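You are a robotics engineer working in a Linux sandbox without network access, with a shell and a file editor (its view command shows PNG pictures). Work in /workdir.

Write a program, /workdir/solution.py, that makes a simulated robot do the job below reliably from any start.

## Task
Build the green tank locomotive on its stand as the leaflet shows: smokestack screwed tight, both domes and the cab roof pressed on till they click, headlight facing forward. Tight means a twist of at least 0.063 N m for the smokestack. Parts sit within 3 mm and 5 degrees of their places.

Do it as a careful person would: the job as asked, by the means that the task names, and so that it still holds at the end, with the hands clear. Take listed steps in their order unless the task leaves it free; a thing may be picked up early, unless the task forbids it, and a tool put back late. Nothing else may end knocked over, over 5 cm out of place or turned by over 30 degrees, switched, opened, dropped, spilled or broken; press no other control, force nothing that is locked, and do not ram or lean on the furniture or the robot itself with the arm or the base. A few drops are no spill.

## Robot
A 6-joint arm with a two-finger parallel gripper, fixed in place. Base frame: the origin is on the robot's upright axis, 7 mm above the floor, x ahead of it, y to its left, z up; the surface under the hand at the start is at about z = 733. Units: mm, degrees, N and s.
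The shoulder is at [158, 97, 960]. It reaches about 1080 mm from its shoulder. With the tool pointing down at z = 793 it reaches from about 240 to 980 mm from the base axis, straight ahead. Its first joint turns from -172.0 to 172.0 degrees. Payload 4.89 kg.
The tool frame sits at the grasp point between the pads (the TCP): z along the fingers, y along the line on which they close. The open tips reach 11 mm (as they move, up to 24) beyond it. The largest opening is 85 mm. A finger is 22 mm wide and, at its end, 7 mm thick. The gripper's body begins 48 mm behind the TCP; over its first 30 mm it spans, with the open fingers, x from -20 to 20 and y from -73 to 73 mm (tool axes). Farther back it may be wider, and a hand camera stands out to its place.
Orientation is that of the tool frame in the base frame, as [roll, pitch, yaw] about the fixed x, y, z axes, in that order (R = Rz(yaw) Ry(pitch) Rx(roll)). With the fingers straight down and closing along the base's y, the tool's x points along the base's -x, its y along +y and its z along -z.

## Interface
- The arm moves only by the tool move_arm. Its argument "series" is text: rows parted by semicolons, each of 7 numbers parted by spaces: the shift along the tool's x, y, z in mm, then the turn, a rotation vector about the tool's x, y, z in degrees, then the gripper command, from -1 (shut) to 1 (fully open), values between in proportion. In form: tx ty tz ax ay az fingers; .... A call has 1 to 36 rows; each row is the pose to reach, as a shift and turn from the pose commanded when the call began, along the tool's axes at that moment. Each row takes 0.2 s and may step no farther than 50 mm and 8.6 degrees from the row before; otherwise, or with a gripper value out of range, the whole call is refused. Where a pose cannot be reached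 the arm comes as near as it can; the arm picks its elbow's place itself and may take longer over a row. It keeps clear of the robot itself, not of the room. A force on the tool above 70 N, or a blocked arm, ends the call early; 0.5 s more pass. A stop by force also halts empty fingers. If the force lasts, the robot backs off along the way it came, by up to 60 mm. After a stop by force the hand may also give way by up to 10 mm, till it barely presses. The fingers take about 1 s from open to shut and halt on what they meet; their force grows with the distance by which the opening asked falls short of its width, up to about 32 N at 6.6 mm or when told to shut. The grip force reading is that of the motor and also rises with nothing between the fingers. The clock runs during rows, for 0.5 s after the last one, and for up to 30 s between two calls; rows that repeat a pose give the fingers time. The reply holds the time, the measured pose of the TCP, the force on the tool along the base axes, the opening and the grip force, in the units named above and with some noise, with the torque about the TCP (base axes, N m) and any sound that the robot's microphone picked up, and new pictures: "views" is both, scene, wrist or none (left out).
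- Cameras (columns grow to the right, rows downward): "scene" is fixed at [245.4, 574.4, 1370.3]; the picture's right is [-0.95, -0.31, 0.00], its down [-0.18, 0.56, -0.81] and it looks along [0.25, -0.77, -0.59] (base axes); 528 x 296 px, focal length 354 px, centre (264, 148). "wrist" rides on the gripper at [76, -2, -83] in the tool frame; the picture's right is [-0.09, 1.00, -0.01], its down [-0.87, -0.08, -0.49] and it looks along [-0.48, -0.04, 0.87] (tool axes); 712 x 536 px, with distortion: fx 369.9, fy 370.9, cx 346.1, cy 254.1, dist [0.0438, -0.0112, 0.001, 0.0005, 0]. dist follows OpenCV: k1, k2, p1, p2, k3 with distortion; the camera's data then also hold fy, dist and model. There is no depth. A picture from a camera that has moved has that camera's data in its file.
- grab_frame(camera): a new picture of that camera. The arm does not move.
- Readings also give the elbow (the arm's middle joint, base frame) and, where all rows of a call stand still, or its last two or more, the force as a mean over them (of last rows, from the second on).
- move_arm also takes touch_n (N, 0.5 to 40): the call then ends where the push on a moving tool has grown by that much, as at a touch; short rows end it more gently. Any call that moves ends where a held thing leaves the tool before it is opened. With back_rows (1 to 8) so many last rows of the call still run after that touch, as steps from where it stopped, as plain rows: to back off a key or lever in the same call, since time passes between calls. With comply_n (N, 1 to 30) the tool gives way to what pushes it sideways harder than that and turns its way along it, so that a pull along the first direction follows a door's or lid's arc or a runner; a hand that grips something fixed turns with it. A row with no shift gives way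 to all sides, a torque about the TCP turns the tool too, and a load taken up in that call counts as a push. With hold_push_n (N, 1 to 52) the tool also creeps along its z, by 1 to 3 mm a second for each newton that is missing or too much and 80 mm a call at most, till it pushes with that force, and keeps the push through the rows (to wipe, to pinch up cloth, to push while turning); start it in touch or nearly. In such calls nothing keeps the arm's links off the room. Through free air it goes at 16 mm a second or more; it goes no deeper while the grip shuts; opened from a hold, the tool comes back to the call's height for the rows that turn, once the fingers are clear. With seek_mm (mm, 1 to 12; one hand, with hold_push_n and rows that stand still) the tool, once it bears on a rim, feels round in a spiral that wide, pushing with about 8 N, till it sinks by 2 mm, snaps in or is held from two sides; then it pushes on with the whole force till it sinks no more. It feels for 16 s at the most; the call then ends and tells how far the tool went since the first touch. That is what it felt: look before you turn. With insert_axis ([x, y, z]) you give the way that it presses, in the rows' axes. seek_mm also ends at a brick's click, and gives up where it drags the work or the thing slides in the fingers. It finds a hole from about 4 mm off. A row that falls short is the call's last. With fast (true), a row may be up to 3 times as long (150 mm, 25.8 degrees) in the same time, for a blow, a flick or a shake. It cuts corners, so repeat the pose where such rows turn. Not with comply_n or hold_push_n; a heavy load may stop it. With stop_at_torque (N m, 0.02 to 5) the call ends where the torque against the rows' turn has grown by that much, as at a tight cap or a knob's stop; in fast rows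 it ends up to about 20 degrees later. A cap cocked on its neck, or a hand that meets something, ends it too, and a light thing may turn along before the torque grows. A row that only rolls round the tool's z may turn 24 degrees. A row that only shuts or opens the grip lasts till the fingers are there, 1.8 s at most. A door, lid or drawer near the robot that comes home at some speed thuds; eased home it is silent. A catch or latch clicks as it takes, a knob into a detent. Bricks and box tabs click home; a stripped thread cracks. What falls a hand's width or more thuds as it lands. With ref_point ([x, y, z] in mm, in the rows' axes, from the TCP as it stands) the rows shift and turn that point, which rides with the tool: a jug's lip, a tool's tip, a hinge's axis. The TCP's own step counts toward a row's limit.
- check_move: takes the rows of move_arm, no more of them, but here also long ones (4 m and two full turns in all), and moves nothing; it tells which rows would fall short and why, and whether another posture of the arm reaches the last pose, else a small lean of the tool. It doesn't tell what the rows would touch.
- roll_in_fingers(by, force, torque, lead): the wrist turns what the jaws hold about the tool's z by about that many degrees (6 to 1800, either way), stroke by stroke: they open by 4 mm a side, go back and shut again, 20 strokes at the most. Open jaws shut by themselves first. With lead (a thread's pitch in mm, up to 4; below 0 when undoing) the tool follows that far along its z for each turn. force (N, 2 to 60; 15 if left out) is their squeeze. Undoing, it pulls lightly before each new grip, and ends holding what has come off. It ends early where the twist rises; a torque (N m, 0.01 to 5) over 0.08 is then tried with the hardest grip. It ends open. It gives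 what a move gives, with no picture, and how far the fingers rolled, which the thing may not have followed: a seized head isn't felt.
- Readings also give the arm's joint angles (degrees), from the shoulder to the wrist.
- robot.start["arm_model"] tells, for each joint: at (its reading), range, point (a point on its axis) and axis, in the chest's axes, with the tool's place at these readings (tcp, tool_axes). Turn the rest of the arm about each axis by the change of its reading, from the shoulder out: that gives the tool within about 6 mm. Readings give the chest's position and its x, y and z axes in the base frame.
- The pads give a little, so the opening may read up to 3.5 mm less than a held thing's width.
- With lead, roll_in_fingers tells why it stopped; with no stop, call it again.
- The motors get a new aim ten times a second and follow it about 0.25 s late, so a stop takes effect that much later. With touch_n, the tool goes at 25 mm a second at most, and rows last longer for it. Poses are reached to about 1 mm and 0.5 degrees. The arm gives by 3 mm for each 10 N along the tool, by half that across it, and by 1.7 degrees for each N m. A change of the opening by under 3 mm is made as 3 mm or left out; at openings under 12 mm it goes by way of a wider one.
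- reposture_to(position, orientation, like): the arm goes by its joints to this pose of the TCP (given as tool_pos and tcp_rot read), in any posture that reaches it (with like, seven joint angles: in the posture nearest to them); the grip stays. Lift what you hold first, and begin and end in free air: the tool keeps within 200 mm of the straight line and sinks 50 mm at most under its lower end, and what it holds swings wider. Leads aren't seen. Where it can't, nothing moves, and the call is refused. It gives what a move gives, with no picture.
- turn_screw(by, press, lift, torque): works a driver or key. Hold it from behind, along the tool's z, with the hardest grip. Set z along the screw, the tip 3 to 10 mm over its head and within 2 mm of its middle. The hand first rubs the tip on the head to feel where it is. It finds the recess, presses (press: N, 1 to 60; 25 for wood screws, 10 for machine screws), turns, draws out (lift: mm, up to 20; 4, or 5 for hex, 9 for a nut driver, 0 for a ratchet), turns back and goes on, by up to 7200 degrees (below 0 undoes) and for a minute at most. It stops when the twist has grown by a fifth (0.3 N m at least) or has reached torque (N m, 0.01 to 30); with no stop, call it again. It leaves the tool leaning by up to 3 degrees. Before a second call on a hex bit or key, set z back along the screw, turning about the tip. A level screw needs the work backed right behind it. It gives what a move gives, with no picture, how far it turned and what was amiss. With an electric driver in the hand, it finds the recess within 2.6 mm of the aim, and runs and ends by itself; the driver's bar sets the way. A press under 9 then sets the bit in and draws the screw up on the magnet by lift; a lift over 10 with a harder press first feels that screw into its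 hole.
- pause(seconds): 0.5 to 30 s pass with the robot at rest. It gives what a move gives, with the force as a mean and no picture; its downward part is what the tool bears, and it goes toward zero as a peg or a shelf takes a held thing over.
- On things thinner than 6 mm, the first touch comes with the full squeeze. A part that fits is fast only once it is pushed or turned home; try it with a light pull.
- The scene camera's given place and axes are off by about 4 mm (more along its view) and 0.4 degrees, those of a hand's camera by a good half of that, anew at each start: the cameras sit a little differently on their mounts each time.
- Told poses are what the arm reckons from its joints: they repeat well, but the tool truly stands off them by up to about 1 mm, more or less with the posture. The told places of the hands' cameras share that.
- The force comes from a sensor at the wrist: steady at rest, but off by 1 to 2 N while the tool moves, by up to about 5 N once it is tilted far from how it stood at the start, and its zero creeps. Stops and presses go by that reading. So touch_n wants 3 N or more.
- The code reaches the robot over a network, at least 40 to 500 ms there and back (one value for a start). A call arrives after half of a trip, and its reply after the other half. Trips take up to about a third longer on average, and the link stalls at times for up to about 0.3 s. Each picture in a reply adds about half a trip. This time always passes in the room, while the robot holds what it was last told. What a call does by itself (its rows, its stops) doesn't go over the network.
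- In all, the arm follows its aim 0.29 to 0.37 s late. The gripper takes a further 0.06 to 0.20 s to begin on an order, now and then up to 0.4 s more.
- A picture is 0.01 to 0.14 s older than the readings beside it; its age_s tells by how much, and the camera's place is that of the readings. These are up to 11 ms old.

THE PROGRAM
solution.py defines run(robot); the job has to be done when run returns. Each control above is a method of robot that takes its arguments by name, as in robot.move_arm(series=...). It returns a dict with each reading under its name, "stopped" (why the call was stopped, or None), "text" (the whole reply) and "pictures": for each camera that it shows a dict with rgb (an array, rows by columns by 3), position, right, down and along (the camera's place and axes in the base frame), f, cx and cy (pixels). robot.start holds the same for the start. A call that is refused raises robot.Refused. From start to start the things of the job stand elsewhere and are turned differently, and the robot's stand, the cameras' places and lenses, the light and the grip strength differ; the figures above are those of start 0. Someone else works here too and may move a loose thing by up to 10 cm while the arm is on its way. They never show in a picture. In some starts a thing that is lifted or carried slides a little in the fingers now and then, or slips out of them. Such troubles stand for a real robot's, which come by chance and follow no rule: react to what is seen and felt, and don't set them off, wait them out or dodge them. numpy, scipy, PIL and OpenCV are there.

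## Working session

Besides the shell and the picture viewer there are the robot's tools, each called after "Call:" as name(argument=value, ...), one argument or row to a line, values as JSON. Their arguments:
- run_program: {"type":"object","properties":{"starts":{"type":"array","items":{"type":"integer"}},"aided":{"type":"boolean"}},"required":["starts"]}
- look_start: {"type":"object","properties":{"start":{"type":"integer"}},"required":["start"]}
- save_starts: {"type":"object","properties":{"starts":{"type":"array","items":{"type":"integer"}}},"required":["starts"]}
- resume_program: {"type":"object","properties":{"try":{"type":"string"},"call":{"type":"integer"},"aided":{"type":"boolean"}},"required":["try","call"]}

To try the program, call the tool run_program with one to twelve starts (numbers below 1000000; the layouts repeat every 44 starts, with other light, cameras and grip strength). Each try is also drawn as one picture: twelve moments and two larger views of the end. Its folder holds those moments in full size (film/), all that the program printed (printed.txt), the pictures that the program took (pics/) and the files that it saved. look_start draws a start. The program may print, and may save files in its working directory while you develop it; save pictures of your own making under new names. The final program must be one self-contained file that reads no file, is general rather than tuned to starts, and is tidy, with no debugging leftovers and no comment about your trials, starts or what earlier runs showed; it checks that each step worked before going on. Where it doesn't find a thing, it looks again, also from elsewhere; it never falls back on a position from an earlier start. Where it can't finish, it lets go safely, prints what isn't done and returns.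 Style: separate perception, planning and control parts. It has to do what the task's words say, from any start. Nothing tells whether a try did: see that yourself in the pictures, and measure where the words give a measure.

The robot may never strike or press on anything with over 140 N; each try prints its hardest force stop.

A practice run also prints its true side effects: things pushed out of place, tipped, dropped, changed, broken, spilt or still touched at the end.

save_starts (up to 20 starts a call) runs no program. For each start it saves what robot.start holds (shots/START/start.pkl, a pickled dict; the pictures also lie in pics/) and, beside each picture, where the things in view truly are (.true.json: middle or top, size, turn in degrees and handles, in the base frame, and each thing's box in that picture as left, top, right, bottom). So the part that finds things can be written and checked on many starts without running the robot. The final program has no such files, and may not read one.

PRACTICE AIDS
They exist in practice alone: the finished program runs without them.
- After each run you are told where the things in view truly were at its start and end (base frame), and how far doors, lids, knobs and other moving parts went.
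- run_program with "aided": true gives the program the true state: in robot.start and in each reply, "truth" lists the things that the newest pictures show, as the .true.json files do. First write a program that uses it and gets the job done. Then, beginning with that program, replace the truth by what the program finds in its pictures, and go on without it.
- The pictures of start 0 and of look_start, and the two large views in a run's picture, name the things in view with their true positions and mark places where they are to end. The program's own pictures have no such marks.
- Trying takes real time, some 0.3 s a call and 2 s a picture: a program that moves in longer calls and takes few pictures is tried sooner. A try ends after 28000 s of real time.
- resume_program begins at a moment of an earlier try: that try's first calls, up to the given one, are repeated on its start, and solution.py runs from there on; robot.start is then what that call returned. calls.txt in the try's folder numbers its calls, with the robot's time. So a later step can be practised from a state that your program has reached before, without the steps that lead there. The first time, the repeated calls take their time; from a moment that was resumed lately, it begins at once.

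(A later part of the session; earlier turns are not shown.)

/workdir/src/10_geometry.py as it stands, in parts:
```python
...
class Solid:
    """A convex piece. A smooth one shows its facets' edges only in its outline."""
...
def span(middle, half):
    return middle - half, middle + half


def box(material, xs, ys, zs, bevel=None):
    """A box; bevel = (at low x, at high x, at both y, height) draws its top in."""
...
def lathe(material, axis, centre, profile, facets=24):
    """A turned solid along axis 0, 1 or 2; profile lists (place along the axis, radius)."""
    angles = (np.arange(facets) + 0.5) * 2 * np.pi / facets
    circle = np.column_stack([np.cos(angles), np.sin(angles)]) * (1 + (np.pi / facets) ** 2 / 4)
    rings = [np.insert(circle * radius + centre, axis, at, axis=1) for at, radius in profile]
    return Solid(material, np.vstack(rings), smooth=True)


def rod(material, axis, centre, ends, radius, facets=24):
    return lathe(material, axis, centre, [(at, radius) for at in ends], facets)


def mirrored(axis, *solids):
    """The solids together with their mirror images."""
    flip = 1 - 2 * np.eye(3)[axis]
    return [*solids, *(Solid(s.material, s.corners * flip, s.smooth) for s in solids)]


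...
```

View /workdir/start0/pics/000_wrist.png

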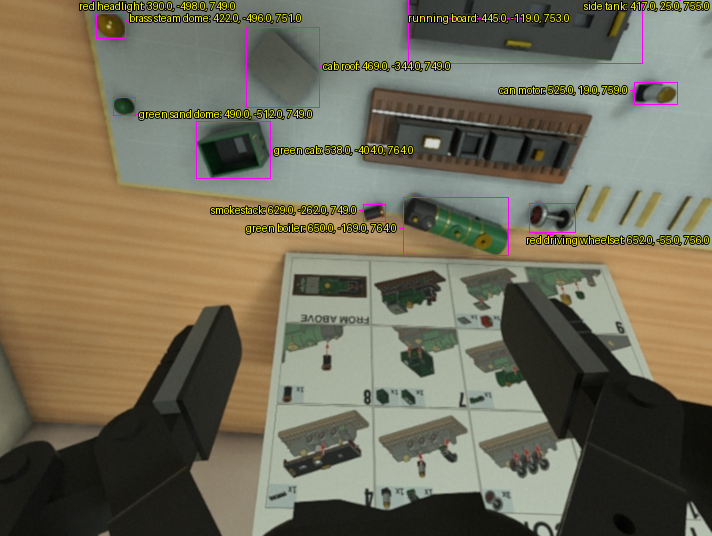

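View /workdir/tmp/p0.jpg

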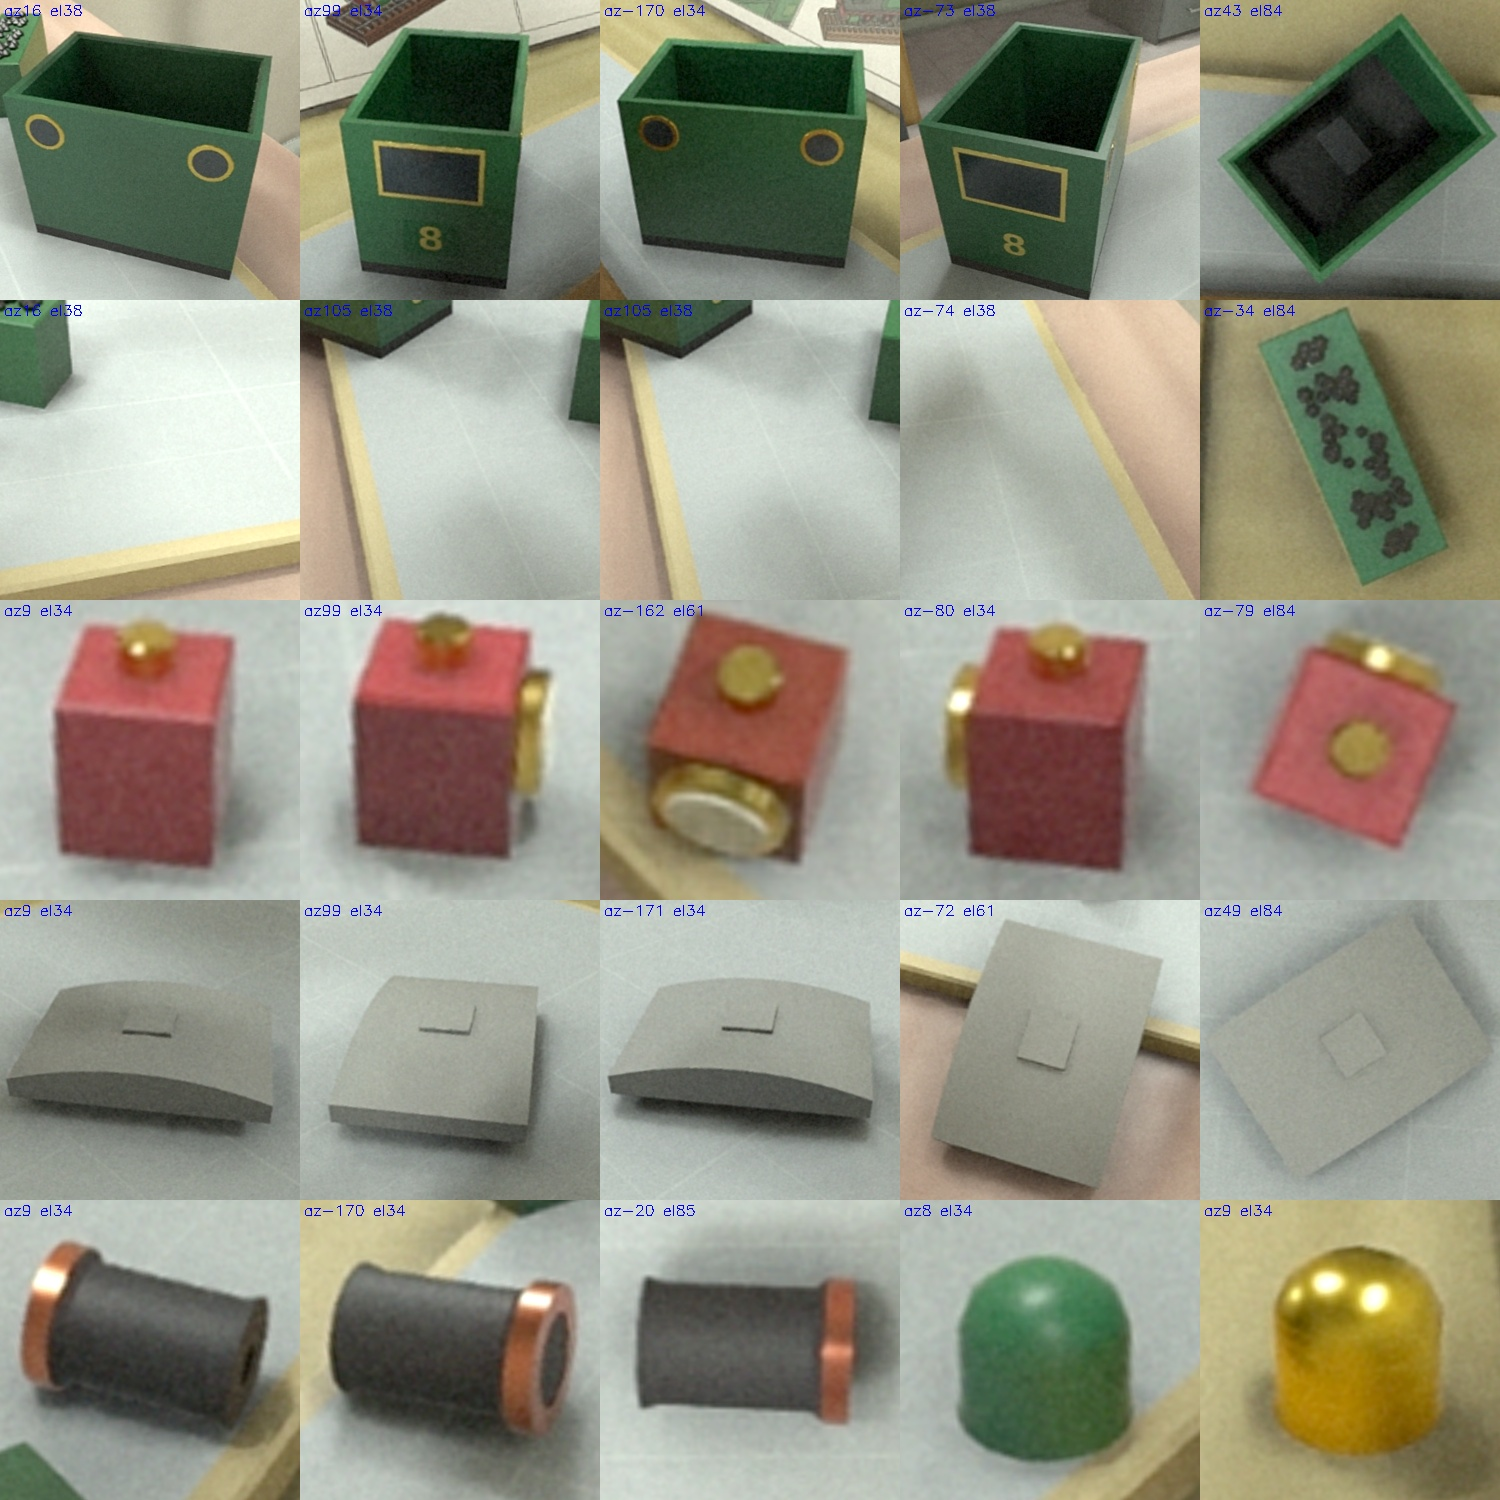

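View /workdir/tmp/p1.jpg

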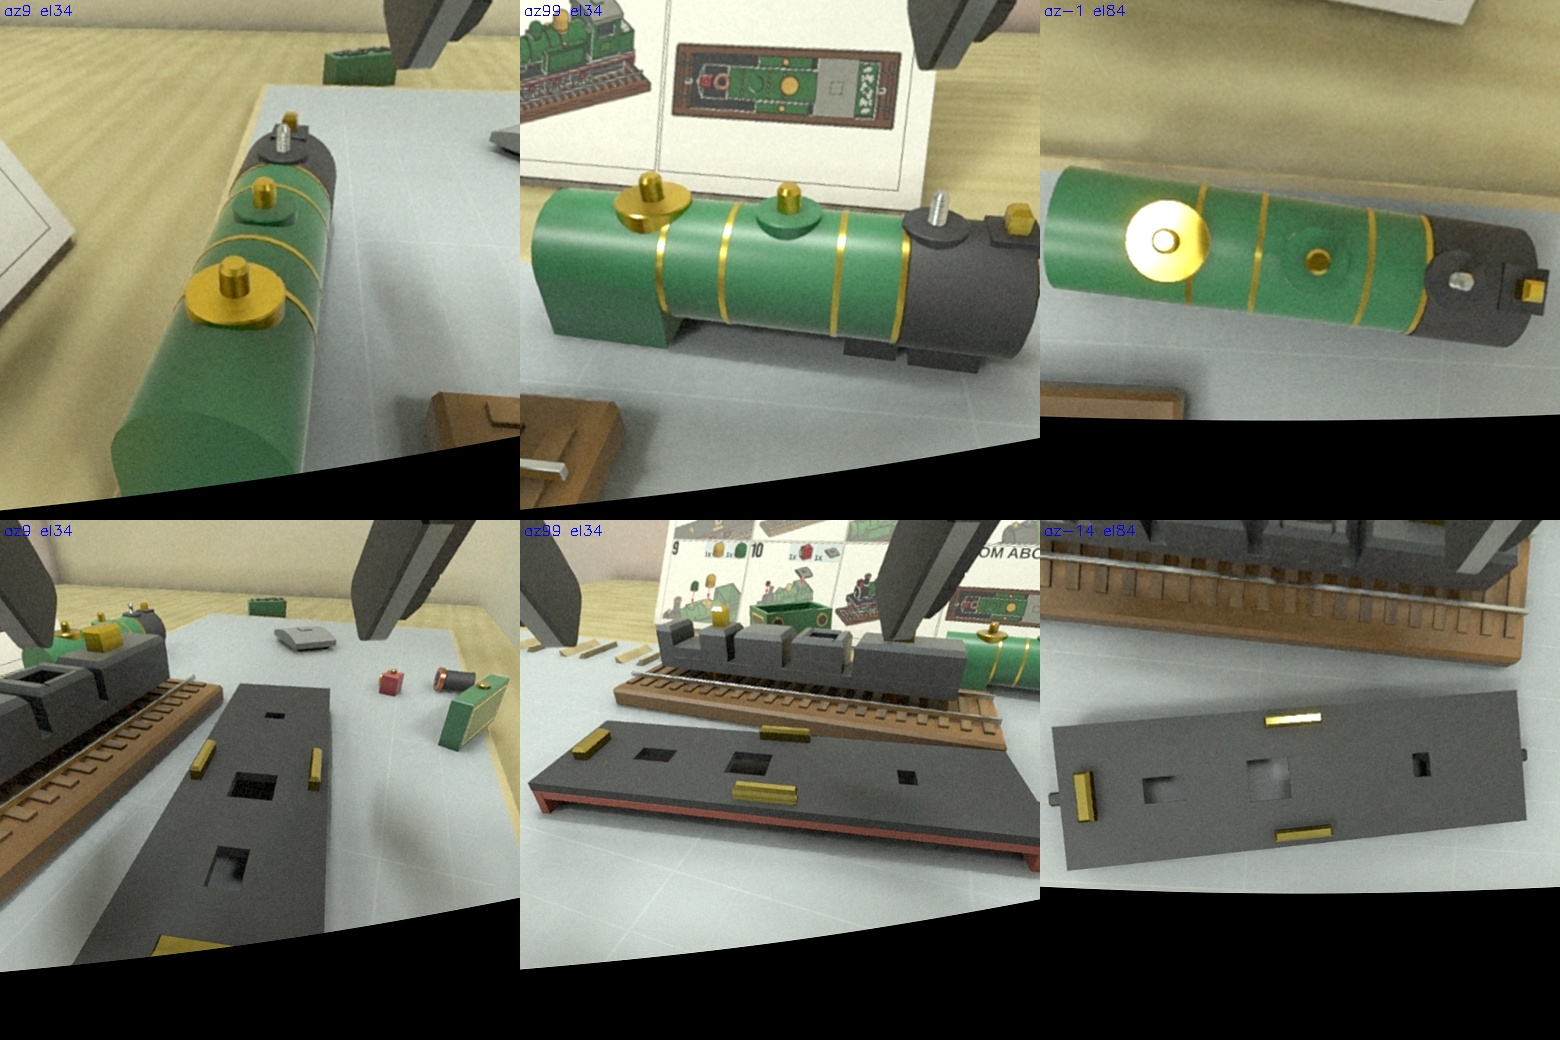

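```bash
cd /workdir && python -c "
import json,pickle
t=json.load(open('shots/0/pics/000_scene.true.json'))
print({k:v for k,v in t.items() if k!='things'})
for o in t['things']: print(o)
d=pickle.load(open('runs/007_start3/data.pkl','rb'))
import collections
print(collections.Counter(x['name'] for x in d['data']))
print(d['data'][10]['r']['text'])
for o in d['data'][10]['r']['truth']: print(o)
"; cat dev/bundle.py
```

```text
{'time_s': 0.0}
{'name': 'red driving wheelset', 'centre': [489.0, 183.0, 756.0], 'size': [28.0, 37.0, 28.0], 'yaw': 171.0, 'tilt': 0, 'foot_top_z': [742.0, 770.0], 'box': [200, 252, 221, 275]}
{'name': 'red driving wheelset', 'centre': [652.0, -55.0, 756.0], 'size': [28.0, 37.0, 28.0], 'yaw': -15.0, 'tilt': 0, 'foot_top_z': [742.0, 770.0], 'box': [184, 167, 202, 183]}
{'name': 'red driving wheelset', 'centre': [468.0, 82.0, 756.0], 'size': [28.0, 37.0, 28.0], 'yaw': -68.0, 'tilt': 0, 'foot_top_z': [742.0, 770.0], 'box': [230, 222, 247, 236]}
{'name': 'can motor', 'centre': [525.0, 19.0, 759.0], 'size': [16.0, 16.0, 34.0], 'yaw': 89.0, 'tilt': 0, 'foot_top_z': [742.0, 776.0], 'box': [222, 196, 231, 211]}
{'name': 'cylinder block', 'centre': [375.0, -106.0, 752.0], 'size': [19.0, 56.0, 19.0], 'yaw': 138.0, 'tilt': 0, 'foot_top_z': [742.0, 761.0], 'box': [288, 178, 309, 193]}
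{'name': 'running board', 'centre': [445.0, -119.0, 753.0], 'size': [207.0, 57.0, 21.0], 'yaw': 79.0, 'tilt': 0, 'foot_top_z': [742.0, 763.0], 'box': [246, 153, 299, 205]}
{'name': 'side tank', 'centre': [417.0, 25.0, 755.0], 'size': [55.0, 11.0, 26.0], 'yaw': -50.0, 'tilt': 0, 'foot_top_z': [742.0, 768.0], 'box': [261, 204, 275, 229]}
{'name': 'side tank', 'centre': [599.0, 148.0, 755.0], 'size': [55.0, 11.0, 26.0], 'yaw': 180.0, 'tilt': 0, 'foot_top_z': [742.0, 768.0], 'box': [158, 229, 185, 246]}
{'name': 'green boiler', 'centre': [650.0, -169.0, 764.0], 'size': [122.0, 34.0, 45.0], 'yaw': 65.0, 'tilt': 0, 'foot_top_z': [742.0, 787.0], 'box': [191, 135, 231, 166]}
{'name': 'green cab', 'centre': [538.0, -404.0, 764.0], 'size': [37.0, 55.0, 45.0], 'yaw': 7.0, 'tilt': 0, 'foot_top_z': [742.0, 787.0], 'box': [265, 105, 279, 126]}
{'name': 'coal bunker', 'centre': [344.0, -321.0, 755.0], 'size': [19.0, 51.0, 25.0], 'yaw': 145.0, 'tilt': 0, 'foot_top_z': [742.0, 767.0], 'box': [317, 135, 334, 149]}
{'name': 'red headlight', 'centre': [390.0, -498.0, 749.0], 'size': [14.0, 12.0, 14.0], 'yaw': 127.0, 'tilt': 0, 'foot_top_z': [742.0, 756.0]}
{'name': 'cab roof', 'centre': [469.0, -344.0, 749.0], 'size': [41.0, 58.0, 15.0], 'yaw': 134.0, 'tilt': 0, 'foot_top_z': [742.0, 757.0], 'box': [276, 126, 299, 138]}
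{'name': 'smokestack', 'centre': [629.0, -262.0, 749.0], 'size': [16.0, 16.0, 22.0], 'yaw': -76.0, 'tilt': 87, 'foot_top_z': [741.0, 758.0], 'box': [228, 133, 234, 141]}
{'name': 'green sand dome', 'centre': [490.0, -512.0, 749.0], 'size': [16.0, 16.0, 15.0], 'yaw': 78.0, 'tilt': 0, 'foot_top_z': [742.0, 757.0]}
{'name': 'brass steam dome', 'centre': [422.0, -496.0, 751.0], 'size': [19.0, 19.0, 19.0], 'yaw': -131.0, 'tilt': 0, 'foot_top_z': [742.0, 760.0], 'box': [309, 108, 315, 115]}
Counter({'red driving wheelset': 14, 'stand': 12, 'side tank': 9, 'survey': 8, 'hand': 7, 'cylinder block': 5, 'can motor': 5, 'green sand dome': 5, 'green cab': 5, 'running board': 5, 'brass steam dome': 5, 'green boiler': 5, 'smokestack': 5, 'red headlight': 4, 'cab roof': 4, 'coal bunker': 3})
time_s: 27.4
tool_pos: [599.7, -367.2, 833.8]
tcp_rot: [-179.9, -9.9, 144.1]
ft_force: [0.3, -0.2, -0.4]
ft_torque: [0.05, 0.05, 0.0]
width: 85.3
finger_force: 0.0
joint angles: [-45.4, 36.6, 0.0, 86.2, 113.0, 91.7, -9.4]
elbow: [242.9, -174.9, 1300.9]
joints allow a turn about the tool's z of: [180.0, -160.0]
chest position: [0.0, -0.0, 960.0]
chest axes: [[1.0, 0.0, 0.0], [0.0, 1.0, 0.0], [0.0, 0.0, 1.0]]
{'name': 'red driving wheelset', 'centre': [694.0, 18.0, 752.0], 'size': [27.0, 36.0, 27.0], 'yaw': 159.0, 'tilt': 7, 'foot_top_z': [737.0, 767.0]}
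{'name': 'red driving wheelset', 'centre': [633.0, 64.0, 752.0], 'size': [27.0, 36.0, 27.0], 'yaw': 118.0, 'tilt': 7, 'foot_top_z': [737.0, 767.0]}
{'name': 'red driving wheelset', 'centre': [599.0, -12.0, 752.0], 'size': [27.0, 36.0, 27.0], 'yaw': 166.0, 'tilt': 7, 'foot_top_z': [737.0, 767.0]}
{'name': 'can motor', 'centre': [586.0, -85.0, 755.0], 'size': [15.0, 15.0, 33.0], 'yaw': 94.0, 'tilt': 0, 'foot_top_z': [739.0, 772.0]}
{'name': 'cylinder block', 'centre': [761.0, -64.0, 748.0], 'size': [18.0, 53.0, 19.0], 'yaw': 73.0, 'tilt': 0, 'foot_top_z': [739.0, 758.0]}
{'name': 'running board', 'centre': [500.0, -265.0, 749.0], 'size': [198.0, 54.0, 21.0], 'yaw': 64.0, 'tilt': 0, 'foot_top_z': [739.0, 760.0]}
{'name': 'side tank', 'centre': [374.0, -289.0, 752.0], 'size': [52.0, 10.0, 25.0], 'yaw': -152.0, 'tilt': 0, 'foot_top_z': [739.0, 764.0]}
{'name': 'side tank', 'centre': [456.0, -128.0, 748.0], 'size': [52.0, 10.0, 25.0], 'yaw': -82.0, 'tilt': 14, 'foot_top_z': [731.0, 766.0]}
{'name': 'green boiler', 'centre': [565.0, -458.0, 761.0], 'size': [117.0, 32.0, 43.0], 'yaw': 51.0, 'tilt': 0, 'foot_top_z': [739.0, 782.0]}
{'name': 'green cab', 'centre': [669.0, -322.0, 761.0], 'size': [36.0, 52.0, 43.0], 'yaw': 7.0, 'tilt': 0, 'foot_top_z': [739.0, 782.0]}
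{'name': 'coal bunker', 'centre': [375.0, -650.0, 743.0], 'size': [18.0, 49.0, 24.0], 'yaw': 82.0, 'tilt': 0, 'foot_top_z': [731.0, 755.0]}
{'name': 'cab roof', 'centre': [391.0, -483.0, 746.0], 'size': [39.0, 55.0, 14.0], 'yaw': 1.0, 'tilt': 0, 'foot_top_z': [739.0, 753.0]}
{'name': 'smokestack', 'centre': [339.0, -343.0, 746.0], 'size': [15.0, 15.0, 22.0], 'yaw': 73.0, 'tilt': 87, 'foot_top_z': [736.0, 756.0]}
{'name': 'brass steam dome', 'centre': [396.0, -203.0, 739.0], 'size': [18.0, 18.0, 18.0], 'yaw': -134.0, 'tilt': 0, 'foot_top_z': [731.0, 748.0]}
{'name': 'locomotive frame stand', 'centre': [585.0, -302.0, 767.0], 'size': [221.0, 71.0, 55.0], 'yaw': -126.0, 'tilt': 0, 'foot_top_z': [739.0, 794.0]}
{'name': 'tank locomotive kit board', 'centre': [548.0, -274.0, 737.0], 'size': [749.0, 290.0, 14.0], 'yaw': -126.0, 'tilt': 0, 'foot_top_z': [731.0, 744.0]}
"""Fit model dimensions, poses and hand-eye on the modelling runs."""
import pickle,re,sys,time,os
import scipy.sparse as sp
for f in ('00_head','10_geometry','30_perception'): exec(open(f'/workdir/src/{f}.py').read() if f!='30_perception' or not os.path.exists('/workdir/dev/perc_old.py') else open('/workdir/dev/perc_old.py').read())
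src=open('/workdir/dev/shapes_p.py').read()
V0=[]; OWN=[]
def sub(m):
    V0.append(float(m.group(1))); OWN.append(re.findall(r'def (\w+)_solids',src[:m.start()])[-1]); return f'V[{len(V0)-1}]'
code=re.sub(r'\bP\((-?[\d.]+)\)',sub,src); V0=np.array(V0); V=V0.copy(); OWN=np.array(OWN); exec(code)
NAMES={'stand':'stand','red driving wheelset':'wheelset','can motor':'motor','cylinder block':'cylinder','running board':'running_board','side tank':'tank','green boiler':'boiler','green cab':'cab','coal bunker':'bunker','red headlight':'headlight','cab roof':'roof','smokestack':'stack','green sand dome':'sand_dome','brass steam dome':'steam_dome'}
def tool_pose(r): return pose(Rotation.from_euler('xyz',r['tcp_rot'],degrees=True).as_matrix(),r['tool_pos'])
def mk(k): return globals()[k+'_solids']()
HAND=Body(mirrored(1,box(1,13,(41,53),(-30,13)),box(1,21,(30,76),(-90,-12)))+[box(1,38,42,(-100,-62))])
runs=[('007_start3',0.936),('007_start7',0.9565)]
inst={}; views=[]
for ri,(rn,s) in enumerate(runs):
    D=pickle.load(open(f'/workdir/runs/{rn}/data.pkl','rb'))['data']
    st=[o for d in D for o in d['r']['truth'] if 'frame stand' in o['name']][0]
    for d in D:
        if d['name'] not in NAMES: continue
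        k=NAMES[d['name']]; o=st if k=='stand' else d['target']
        if k=='bunker' and ri==1: o=dict(o,centre=[487,-332,754])
        if o['tilt']>10 and k!='stack': continue
        key=(ri,k,tuple(o['centre']))
        if key not in inst:
            R=turn(Z,o['yaw']+180)
            if k=='stack': R=turn(Z,o['yaw'])@turn(X,87)
            inst[key]=pose(R,o['centre']-R@Body(mk(k),s).centre)
        v=View(d['r']['pictures']['wrist']); v.tool=tool_pose(d['r']); v.key=key; v.d=np.zeros(3); views.append(v)
keys=list(inst); HE=[np.eye(4) for r in runs]; S=[s for _,s in runs]
nV=len(V); oI=nV; oH=oI+6*len(keys); oS=oH+6*len(runs); oW=oS+len(runs); N=oW+3*len(views)
if os.path.exists('/workdir/tmp/bundle.pkl') and 'fresh' not in sys.argv:
    i2,HE,S=pickle.load(open('/workdir/tmp/bundle.pkl','rb')); inst.update(i2); sched=[(5,2,0)]*2+[(4,1.5,1)]*3+[(3,0.8,1)]*4
else: sched=[(12,6,0)]*3+[(8,4,0)]*2+[(7,3,1)]*3+[(5,2,1)]*3+[(3,1,1)]*4
for reach,tol,dims in sched:
    bodies={(ri,k):Body(mk(k),S[ri],1.5) for ri,k,_ in keys}
    dC={}
    for k in set(NAMES.values()):
        base=np.vstack([s.corners for s in mk(k)]); L=[]
        for i in np.flatnonzero(OWN==k):
            V[i]+=0.01; L.append((np.vstack([s.corners for s in mk(k)])-base)/0.01); V[i]-=0.01
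        dC[k]=np.array(L)
    H=np.zeros((N,N)); g=np.zeros(N); stat={}
    for vi,v in enumerate(views):
        ri,k,_=v.key; b=bodies[ri,k]; T=inst[v.key]; v.camera=shift(*v.d)@v.told@HE[ri]
        o=v.o=Outline(v,b,T,reach,[(HAND,v.tool)])
        if len(o.points)<5: continue
        Pw,e,G,w=o.residuals(T,tol); stat.setdefault(k,[]).append((w*o.length).sum()/o.length.sum()); v.w=w; w=w*o.length/10
        ends,sh=b.edges[0][o.index],b.edges[1][o.index]
        dP=dC[k][:,ends[:,0]]*(1-sh[:,None])+dC[k][:,ends[:,1]]*sh[:,None]
        Jd=np.einsum('pnj,nj->np',dP,G@T[:3,:3])*S[ri]
        Gc=G@v.camera[:3,:3]; Pc=carry(inverse(v.camera),Pw)
        J=np.hstack([Jd,G,np.cross(Pw-T[:3,3],G),-Gc,-np.cross(Pc,Gc),((Pw-T[:3,3])*G).sum(1)[:,None],-G])
        ix=np.r_[np.flatnonzero(OWN==k),oI+6*keys.index(v.key)+np.arange(6),oH+6*ri+np.arange(6),oS+ri,oW+3*vi+np.arange(3)]
        H[np.ix_(ix,ix)]+=J.T@(J*w[:,None])/tol**2*2; g[ix]+=J.T@(w*e)/tol**2*2
    def prior(ix,val,sig): H[ix,ix]+=1/np.square(sig); g[ix]+=val/np.square(sig)
    prior(np.arange(nV),V-V0,1.0 if dims else 0.01)
    for i,key in enumerate(keys):
        T=inst[key]; prior(oI+6*i+np.arange(6),0,np.array([5,5,5,.1,.1,.1]))
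        if key[1] not in('stack','wheelset') and 0: prior(np.array([oI+6*i+2]),T[2,3]-(739.0,741.92)[key[0]],0.03)
        if key[1] not in('stack','wheelset'): prior(oI+6*i+np.array([3,4]),np.cross(Z,T[:3,2])[:2],0.002)
    for ri in range(len(runs)):
        prior(oH+6*ri+np.arange(6),np.r_[HE[ri][:3,3],np.radians(turn_vector(HE[ri][:3,:3]))],np.array([3,3,3,.005,.005,.005]))
        prior(np.array([oS+ri]),S[ri]/runs[ri][1]-1,0.0005)
    for vi,v in enumerate(views): prior(oW+3*vi+np.arange(3),v.d,0.25)
    x=-np.linalg.solve(H,g); V+=x[:nV]
    for i,key in enumerate(keys):
        q=x[oI+6*i:][:6]; T=inst[key]; inst[key]=pose(cv2.Rodrigues(q[3:])[0]@T[:3,:3],T[:3,3]+q[:3])
    for ri in range(len(runs)):
        q=x[oH+6*ri:][:6]; HE[ri]=HE[ri]@pose(cv2.Rodrigues(q[3:])[0],q[:3]); S[ri]*=1+x[oS+ri]
    for vi,v in enumerate(views): v.d=v.d+x[oW+3*vi:][:3]
print({k:round(float(np.mean(s)),2) for k,s in stat.items()})
for ri in range(len(runs)): print(HE[ri][:3,3].round(2),turn_vector(HE[ri][:3,:3]).round(2),S[ri])
print('view offsets rms',np.sqrt(np.mean([v.d**2 for v in views],0)).round(2))
print([(k[1][:5],round(float(inst[k][2,3]),1)) for k in keys if k[0]==0])
for k in dict.fromkeys(OWN): print(k,' '.join(f'{a:g}>{b:.2f}' for a,b in zip(V0[OWN==k],V[OWN==k]) if abs(a-b)>0.12))
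pickle.dump((inst,HE,S),open('/workdir/tmp/bundle.pkl','wb'))
it=iter(V); open('/workdir/tmp/shapes_fit.py','w').write(re.sub(r'\bP\((-?[\d.]+)\)',lambda m:'P(%.2f)'%next(it),src))
def tile(v,n):
    o=v.o; c=(o.pixels.min(0)+o.pixels.max(0))/2; h=(o.pixels.max(0)-o.pixels.min(0)).max()/2+5; z=n/2/h
    im=cv2.warpAffine((255*(v.rgb[:,:,::-1]/255)**0.7).astype(np.uint8),np.array([[z,0,n/2-c[0]*z],[0,z,n/2-c[1]*z]]),(n,n),flags=cv2.INTER_CUBIC)
    for p,w in zip(o.pixels,v.w): cv2.circle(im,tuple((((p-c)*z+n/2)*8).astype(int)),6,(255,255,0) if w>0.25 else (0,0,255),-1,cv2.LINE_AA,3)
    return im
L=[]
for k in NAMES.values():
    vs=[v for v in views if v.key[1]==k and len(v.o.points)>5]
    vs.sort(key=lambda v:-v.o.length.sum()*(1-0.5*abs(unit(inst[v.key][:3,3]-v.camera[:3,3])[2])))
    L.append((k,vs[0]))
big=[tile(v,560) for k,v in L if k in('stand','boiler','running_board')]; sm=[tile(v,280) for k,v in L if k not in('stand','boiler','running_board')]
cv2.imwrite('/workdir/tmp/a.jpg',np.vstack([np.hstack(big),np.hstack(sm[:6]),np.hstack(sm[6:]+[sm[0]*0])]))
```

```bash
cd /workdir && df -h . | tail -1; du -sh runs/*; ls runs/007_start3 runs/007_start3/pics | head -20; head -5 runs/007_start3/calls.txt | cut -c1-300; cat runs/007_start3/pics/$(ls runs/007_start3/pics | grep json | sed -n 5p) | head -c 900; echo; python - <<'E'
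import pickle,cv2,numpy as np,glob
d=pickle.load(open('runs/007_start3/data.pkl','rb'))
print({str(o) for x in d['data'] for o in x['r']['truth'] if 'leaflet' in o['name']})
print({o['name'] for x in d['data'] for o in x['r']['truth']})
a=d['data'][0]['r']['pictures']['wrist']
print({k:v for k,v in a.items() if k!='rgb'})
for f in sorted(glob.glob('runs/007_start3/pics/*wrist.png'))[:3]:
    print(f,np.abs(cv2.imread(f)[:,:,::-1].astype(int)-a['rgb']).mean())
print([k for k in d['start']])
E
sed -n 1,200p tmp/shapes_fit.py | grep -o 'def [a-z_]*\|P([-0-9.]*)' | tr '\n' ' ' | sed 's/P(//g; s/)//g; s/def /\n/g'
```

```text
/dev/vda        252G  1.9G   80G   3% /
844K	runs/002_start1
4.9M	runs/004_start0
15M	runs/005_start0
146M	runs/006_start0
175M	runs/007_start3
162M	runs/007_start7
runs/007_start3:
calls.txt
data.pkl
film
film.png
log.txt
pics
printed.txt
solution.py

runs/007_start3/pics:
000_scene.json
000_scene.png
000_wrist.json
000_wrist.png
002_wrist.json
002_wrist.png
004_wrist.json
004_wrist.png
007_wrist.json
1 0.3 s check_move
2 3.7 s move_arm
3 3.8 s check_move
4 6.1 s move_arm
5 6.2 s check_move
{"position": [356.4, -281.6, 1040.1], "right": [0.5298, 0.8422, -0.1001], "down": [0.7712, -0.4292, 0.4703], "along": [0.3531, -0.3264, -0.8768], "f": 365.3, "cx": 374.8, "cy": 262.1, "fy": 364.9, "dist": [0.0811, -0.0086, -0.0003, -0.0009, 0], "model": "radial", "age_s": 0.017}
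{"{'name': 'tank locomotive leaflet', 'centre': [806.0, -440.0, 863.0], 'size': [420.0, 193.0, 265.0], 'yaw': -130.0, 'tilt': 0, 'foot_top_z': [731.0, 996.0]}"}
{'cab roof', 'brass steam dome', 'side tank', 'running board', 'locomotive frame stand', 'can motor', 'tank locomotive leaflet', 'green sand dome', 'cylinder block', 'tank locomotive kit board', 'red headlight', 'coal bunker', 'red driving wheelset', 'green cab', 'smokestack', 'green boiler'}
{'position': array([ 615.2,   75.4, 1040.5]), 'right': array([ 0.5334,  0.8395, -0.1037]), 'down': array([ 0.7698, -0.4308,  0.4711]), 'along': array([ 0.3508, -0.3311, -0.876 ]), 'f': 365.3, 'cx': 374.8, 'cy': 262.1, 'fy': 364.9, 'dist': array([ 0.0811, -0.0086, -0.0003, -0.0009,  0.    ]), 'model': 'radial', 'age_s': 0.015}
runs/007_start3/pics/000_wrist.png 37.51469303762089
runs/007_start3/pics/002_wrist.png 0.0
runs/007_start3/pics/004_wrist.png 40.91681602521103
['stopped', 'text', 'time_s', 'tool_pos', 'tcp_rot', 'ft_force', 'ft_torque', 'width', 'finger_force', 'joint angles', 'elbow', 'chest position', 'chest axes', 'truth', 'pictures', 'arm_model']

stand_solids 13.86 29.18 1.92 1.99 3.01 91.18 2.90 7.96 35.92 -32.16 3.92 40.02 -14.14 61.16 81.04 1.78 59.16 1.17 1.92 118.25 38.05 2.00 9.96 116.18 17.13 0.86 14.23 16.75 22.22 36.64 2.06 -57.21 8.05 5.04 52.04 3.53 5.05 
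wheelset_solids 14.60 19.11 15.17 2.32 15.21 13.83 11.71 11.72 
motor_solids 12.09 30.14 7.97 1.27 7.76 6.29 
cylinder_solids 22.18 5.78 10.17 14.96 6.60 9.66 9.80 9.21 26.21 9.29 18.22 10.14 5.04 
running_board_solids 15.77 11.80 29.08 98.28 21.84 -57.15 8.30 5.30 -14.04 8.73 8.74 52.18 3.78 5.27 0.98 1.66 94.27 29.00 8.26 -2.00 12.06 23.55 2.22 98.06 29.10 105.77 2.85 4.00 8.27 -87.24 2.92 9.94 
tank_solids 26.61 28.10 5.53 29.34 3.43 
boiler_solids 19.98 16.52 -63.10 -28.92 31.95 37.80 37.83 2.11 38.23 56.29 3.00 44.63 16.88 0.77 17.12 60.09 1.94 46.20 14.00 60.00 -27.98 -11.96 16.14 31.18 19.13 33.19 10.02 36.15 54.17 10.89 10.00 8.49 8.06 50.13 62.25 5.95 2.35 2.45 44.10 
cab_solids 19.09 28.13 45.84 2.59 3.95 12.04 27.05 42.09 1.15 19.09 38.06 4.86 3.78 
bunker_solids 23.68 9.49 26.04 
stack_solids 20.40 23.42 6.97 7.55 8.30 5.28 
dome_solids 
sand_dome_solids 7.80 15.27 8.29 8.84 
steam_dome_solids 9.38 19.42 9.88 12.49 
headlight_solids 6.04 13.54 7.96 7.91 16.75 2.03 4.76 4.39 
roof_solids 21.20 29.78 4.56 9.48 6.32 
pad_solids 11.00 0.00 7.50 
```

```bash
cd /workdir && cat > src/20_kit.py <<'E'
# ======================================================================================
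# The kit: shapes, grips and the leaflet's steps (nominal sizes; x forward, z up)
# ======================================================================================

GREEN, BLACK, BRASS, RED, STEEL, GREY, COPPER, SPOKES, COAL, BROWN, MAT, PLY, WOOD, PAPER = range(14)

AXLES, MOTOR_X, NOTCH_X, REAR_PEG_X, FRONT_PEG_X = (-32, 4, 40), -14, 71, -57, 52
TANK_X, TANK_Y, BUNKER_X = -2, 23.5, -87
STEAM_X, SAND_X, STACK_X, LAMP_X, BOILER_TOP = -34, 2, 38, 56, 37.7
BOARD_HALF, BOARD_Y, BOARD_THICKNESS, BOARD_RIM = (400, 155), 50, 9.2, 4
CHOCK_XS, CHOCK_YS = (154, 174, 216, 236, 278, 298), (-82, -38)
LEAFLET_HALF, LEAFLET_HEIGHT, LEAFLET_SLOPE = 210, 297, 62.5


def stand_solids():
    """The stand with the frame on it; its origin lies on the kit's board."""
    half, floor, top, end, slot, pocket = 13.85, 29, 48, 91.3, 2.85, 8.2

    def block(start, stop, leads=(2, 2)):
        return box(BLACK, (start, stop), half, (floor, top), (*leads, 2, 3))

    rear, middle, front = AXLES
    return [
        box(BROWN, 118, 38, (1.5, 10)), box(BLACK, end, half, (22, floor)),
        block(-end, rear - slot, (0, 2)), block(rear + slot, MOTOR_X - pocket),
        block(MOTOR_X + pocket, middle - slot), block(middle + slot, front - slot),
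        block(front + slot, NOTCH_X - 10, (2, 0)), block(NOTCH_X + 10, end, (2, 0)),
        box(BLACK, span(MOTOR_X, pocket), pocket, (floor, 36.4)),
        box(BLACK, span(NOTCH_X, 10), half, (floor, 36)),
        box(BRASS, span(REAR_PEG_X, 8), 5, (top, 59), (1.2, 1.2, 1.2, 2)),
        box(BRASS, span(FRONT_PEG_X, 3.5), 5, (top, 59), (1.2, 1.2, 1.2, 2)),
        *mirrored(1, box(STEEL, 116, span(17.1, 0.9), (14, 16.7)),
                  box(BLACK, span(MOTOR_X, pocket + 1), (pocket, half), (floor, top), (0, 0, 2, 3)))]


def board_solids():
    """The kit's board with its chocks, in the stand's frame."""
    return [box(MAT, BOARD_HALF[0], span(BOARD_Y, BOARD_HALF[1]), (-BOARD_THICKNESS, 0)),
            *(box(PLY, span(x, 4), CHOCK_YS, (0, 5)) for x in CHOCK_XS)]


def wheelset_solids():
    """Its origin lies in the middle of the axle."""
    return [rod(STEEL, 1, (0, 0), (-14.5, 14.5), 2.4, 16), *mirrored(
        1, rod(STEEL, 1, (0, 0), (14.5, 15.2), 15.2, 32), rod(STEEL, 1, (0, 0), (15.2, 19), 13.9, 32),
        rod(BLACK, 1, (0, 0), (14.4, 14.5), 11.7), rod(SPOKES, 1, (0, 0), (19, 19.1), 11.7))]


def motor_solids():
    return [box(BLACK, 8, 8, (1.2, 12)), box(BLACK, 6.8, 6.8, (0, 1.2)),
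            rod(STEEL, 2, (0, 0), (12, 30), 7.75), rod(BRASS, 2, (0, 0), (30, 35), 6.3)]


def cylinder_solids():
    return [box(BLACK, 9.6, 15, (10, 20)), *mirrored(
        1, box(BLACK, 9.2, (15, 26.2), (9.3, 18.2)), rod(GREEN, 0, (22.2, 6.6), (-9.8, 9.8), 5.8),
        rod(BRASS, 0, (22.2, 6.6), (-10.1, 10.1), 5, 16))]


def running_board_solids():
    half, end, beam, plate, rib, lead = 29, 98, 94.2, (12, 16), (16, 22), (1, 1, 1, 1.6)
    holes = [(span(REAR_PEG_X, 8.3), 5.3), (span(MOTOR_X, 8.7), 8.7), (span(FRONT_PEG_X, 3.8), 5.3)]
    stops = [-end, *(x for xs, _ in holes for x in xs), end]
    return [
        *(box(BLACK, stops[k:k + 2], half, plate) for k in range(0, 8, 2)),
        *mirrored(1, *(box(BLACK, xs, (y, half), plate) for xs, y in holes),
                  box(RED, beam, (half - 1.5, half), (8.4, 12)),
                  box(BRASS, span(TANK_X, 12), span(TANK_Y, 2.2), rib, lead)),
        *mirrored(0, box(RED, (beam, end), half, (0, 12)), box(BLACK, (end, 105.7), 2.8, (4, 8.4))),
        box(BRASS, span(BUNKER_X, 2.8), 10, rib, lead)]


def tank_solids():
    return [box(GREEN, 28, 5.5, (0, 26.8)), rod(BRASS, 2, (0, 0), (26.8, 29.3), 3.4, 16)]


def boiler_solids():
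    axis, radius, back, smokebox, front, top = (0, 20), 16.6, -63, 32, 60, BOILER_TOP
    peg = [(top, 3), (43.3, 3), (44.5, 2)]
    return [
        rod(GREEN, 0, axis, (back, smokebox), radius, 32), box(GREEN, (back, -29), radius, (0, 20)),
        rod(BLACK, 0, axis, (smokebox, front), 17, 32),
        *(rod(BRASS, 0, axis, span(x, 0.6), 16.8, 32) for x in (-28, -12, 16, 31.2)),
        box(BLACK, (19, 33), 10, (0, 8)), box(BLACK, (36, 54), 11, (0, 8)),
        rod(BRASS, 2, (STEAM_X, 0), (31, top), 10), lathe(BRASS, 2, (STEAM_X, 0), peg, 16),
        rod(GREEN, 2, (SAND_X, 0), (32, top), 8.5), lathe(BRASS, 2, (SAND_X, 0), peg, 16),
        rod(BLACK, 2, (STACK_X, 0), (33, top), 8),
        lathe(STEEL, 2, (STACK_X, 0), [(top, 2), (44.8, 2), (46, 1)], 12),
        box(BLACK, span(LAMP_X, 6), 6, (34, top)),
        box(BRASS, span(LAMP_X, 2.4), 2.4, (top, 43.9), (0.7, 0.7, 0.7, 1.2))]


def cab_solids():
    x, y, wall, walls, porthole = 19, 28, 2.5, (4, 46), (19, 38)
    return [
        box(BLACK, x, y, (0, 4)),
        *mirrored(0, box(GREEN, (x - wall, x), y, walls), *mirrored(
            1, rod(BRASS, 0, porthole, (x, x + 0.1), 4.8, 16),
            rod(BLACK, 0, porthole, (x, x + 0.2), 3.8, 16))),
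        *mirrored(1, box(GREEN, x - wall, (y - wall, y), walls),
                  box(BRASS, 12, (y, y + 0.1), (27, 42)), box(BLACK, 10.8, (y, y + 0.2), (28.2, 40.8)))]


def bunker_solids():
    return [box(GREEN, 9.5, 26, (0, 23.8)), box(COAL, 6, 23, (23.8, 24.4))]


def stack_solids():
    return [lathe(BLACK, 2, (0, 0), [(0, 7.6), (2.5, 7)]), rod(BLACK, 2, (0, 0), (2.5, 20.3), 7),
            rod(COPPER, 2, (0, 0), (20.3, 23.3), 8.3), rod(BLACK, 2, (0, 0), (23.3, 23.4), 5.3)]


def dome_solids(material, radius, shoulder, height):
    cap = [(shoulder + (height - shoulder) * math.sin(a), radius * math.cos(a))
           for a in np.radians([0, 18, 36, 54, 70, 84])]
    return [lathe(material, 2, (0, 0), [(0, radius + 0.5), *cap])]


def headlight_solids():
    return [box(RED, 6, 6, (0, 13.7)), rod(BRASS, 2, (0, 0), (13.7, 16.6), 2.1, 12),
            rod(BRASS, 0, (0, 7.9), (6, 7.8), 4.8), rod(STEEL, 0, (0, 7.9), (7.8, 8.1), 4.1, 16)]


def roof_solids():
    x, y, under, eave, crown = 21, 29.5, 5, 9.8, 15
    arch = [(v * y, eave + (crown - eave) * (1 - v * v)) for v in np.linspace(-1, 1, 13)]
    section = [(-y, under), (y, under), *arch]
    return [Solid(GREY, np.array([(end, *yz) for end in (-x, x) for yz in section]), smooth=True),
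            box(GREY, 16.4, 25.4, (0, under)), box(GREY, 6, 6, (crown - 0.2, crown + 0.9))]


@dataclass(frozen=True)
class Grip:
    """Where the pads may take a part: the axis they close along, and the patch they cover."""
    axis: int
    width: float
    length: float           # the patch's half length, level and across the closing axis
    heights: tuple
    middles: tuple = (0,)   # places for the patch along its length, the best first
    cost: float = 0.0


@dataclass(frozen=True, eq=False)
class Kind:
    """A kind of part. rests lists which of its directions may point up, the usual one first."""
    name: str
    solids: list
    turns: int              # how many headings look and fit alike
    rests: tuple
    grips: tuple
    spin: int = None        # the axis about which it is round


WHEELSET = Kind("wheelset", wheelset_solids(), 2, (Z, Y),
                (Grip(1, 38, 7, (-6, 8)), Grip(0, 28.4, 2, (-1, 1), (16.7, -16.7), 12)), spin=1)
MOTOR = Kind("motor", motor_solids(), 4, (Z, X, -Z), (Grip(1, 15.6, 0, (17, 30)),))
CYLINDERS = Kind("cylinder block", cylinder_solids(), 2, (Z, X, -Z),
                 (Grip(1, 57, 8, (5, 8)), Grip(0, 19.2, 8, (11, 19), cost=4)))
RUNNING_BOARD = Kind("running board", running_board_solids(), 1, (Z, -Z, Y, -Y),
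                     (Grip(1, 58, 9, (8, 16), (0, 15, -15, 30, -30, 45, -45)),))
TANK = Kind("side tank", tank_solids(), 2, (Z, Y, -Z),
            (Grip(1, 11, 9, (14, 26), (0, 8, -8, 16, -16)), Grip(0, 56, 5, (11, 25), cost=2)))
BOILER = Kind("boiler", boiler_solids(), 1, (Z, Y, -Y),
              (Grip(1, 33.6, 9, (14, 22), (0, 8, 15, 20, 26, -12, 38)),))
CAB = Kind("cab", cab_solids(), 2, (Z, X, Y, -Z),
           (Grip(1, 56, 9, (27, 44)), Grip(0, 38, 9, (27, 44), cost=3), Grip(1, 56, 9, (4, 22), cost=6)))
BUNKER = Kind("coal bunker", bunker_solids(), 2, (Z, X, -Z, Y),
              (Grip(1, 52, 7, (12, 23)), Grip(0, 19, 9, (10, 23), (0, 12, -12), 3)))
STACK = Kind("smokestack", stack_solids(), 24, (X, Z, -Z), (Grip(1, 16, 0, (11, 22)),), spin=2)
SAND_DOME = Kind("sand dome", dome_solids(GREEN, 7.8, 9, 15.2), 24, (Z, X, -Z),
                 (Grip(1, 16, 0, (4, 9)),), spin=2)
STEAM_DOME = Kind("steam dome", dome_solids(BRASS, 9.4, 12.4, 19.3), 24, (Z, X, -Z),
                  (Grip(1, 19, 0, (4.5, 12)),), spin=2)
HEADLIGHT = Kind("headlight", headlight_solids(), 1, (Z, Y, -Y, X, -X, -Z),
                 (Grip(1, 12, 5, (5, 13)), Grip(0, 14, 3, (5, 11), cost=6)))
ROOF = Kind("cab roof", roof_solids(), 2, (Z, -Z), (Grip(0, 42, 9, (5, 13)), Grip(1, 59, 9, (4, 9), cost=2)))

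LARGEST_FIRST = (RUNNING_BOARD, BOILER, CAB, BUNKER, TANK, CYLINDERS, WHEELSET, ROOF, MOTOR, STACK,
                 STEAM_DOME, SAND_DOME, HEADLIGHT)


@dataclass(frozen=True, eq=False)
class Seat:
    """Where a part belongs on its host (the stand, if none), how deep it slips on, what holds it."""
    name: str
    kind: Kind
    host: Kind
    place: tuple
    depth: float
    fastening: str = None


LEAFLET = (
    *(Seat(f"{which} wheelset", WHEELSET, None, (x, 0, 31.3), 19)
      for which, x in zip(("rear", "middle", "front"), AXLES)),
    Seat("cylinder block", CYLINDERS, None, (NOTCH_X, 0, 26), 22),
    Seat("motor", MOTOR, None, (MOTOR_X, 0, 36), 12),
    Seat("running board", RUNNING_BOARD, None, (0, 0, 36), 23),
    Seat("left side tank", TANK, RUNNING_BOARD, (TANK_X, TANK_Y, 16), 6),
    Seat("right side tank", TANK, RUNNING_BOARD, (TANK_X, -TANK_Y, 16), 6),
    Seat("boiler", BOILER, None, (26, 0, 52), 29),
    Seat("cab", CAB, None, (REAR_PEG_X, 0, 52), 37),
    Seat("coal bunker", BUNKER, RUNNING_BOARD, (BUNKER_X, 0, 16), 46),
    Seat("smokestack", STACK, BOILER, (STACK_X, 0, BOILER_TOP), 9, "thread"),
    Seat("sand dome", SAND_DOME, BOILER, (SAND_X, 0, BOILER_TOP), 7, "click"),
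    Seat("steam dome", STEAM_DOME, BOILER, (STEAM_X, 0, BOILER_TOP), 7, "click"),
    Seat("headlight", HEADLIGHT, BOILER, (LAMP_X, 0, BOILER_TOP), 7),
    Seat("cab roof", ROOF, CAB, (0, 0, 41), 5, "click"))
E
python - <<'E'
import cv2,numpy as np
a=cv2.imread('/workdir/tmp/l0.png'); b=cv2.imread('/workdir/tmp/l1.png'); c=cv2.imread('/workdir/tmp/l2.png'); print(a.shape,b.shape,c.shape)
E
python - <<'E'
import pickle,json,sys
sys.path.insert(0,'/workdir/dev')
from lib0 import *
from view0 import proj
# rectify the leaflet in the saved start pictures
L=[]
for s in range(32):
    d=pickle.load(open(f'/workdir/shots/{s}/start.pkl','rb'))
    t=[o for c in('scene','wrist') for o in json.load(open(f'/workdir/shots/{s}/pics/000_{c}.true.json'))['things'] if 'leaflet' in o['name']]
    if t: L.append(s)
print(L)
E
```

```text
(1512, 1848, 3) (1512, 1848, 3) (1512, 1848, 3)
[]
```

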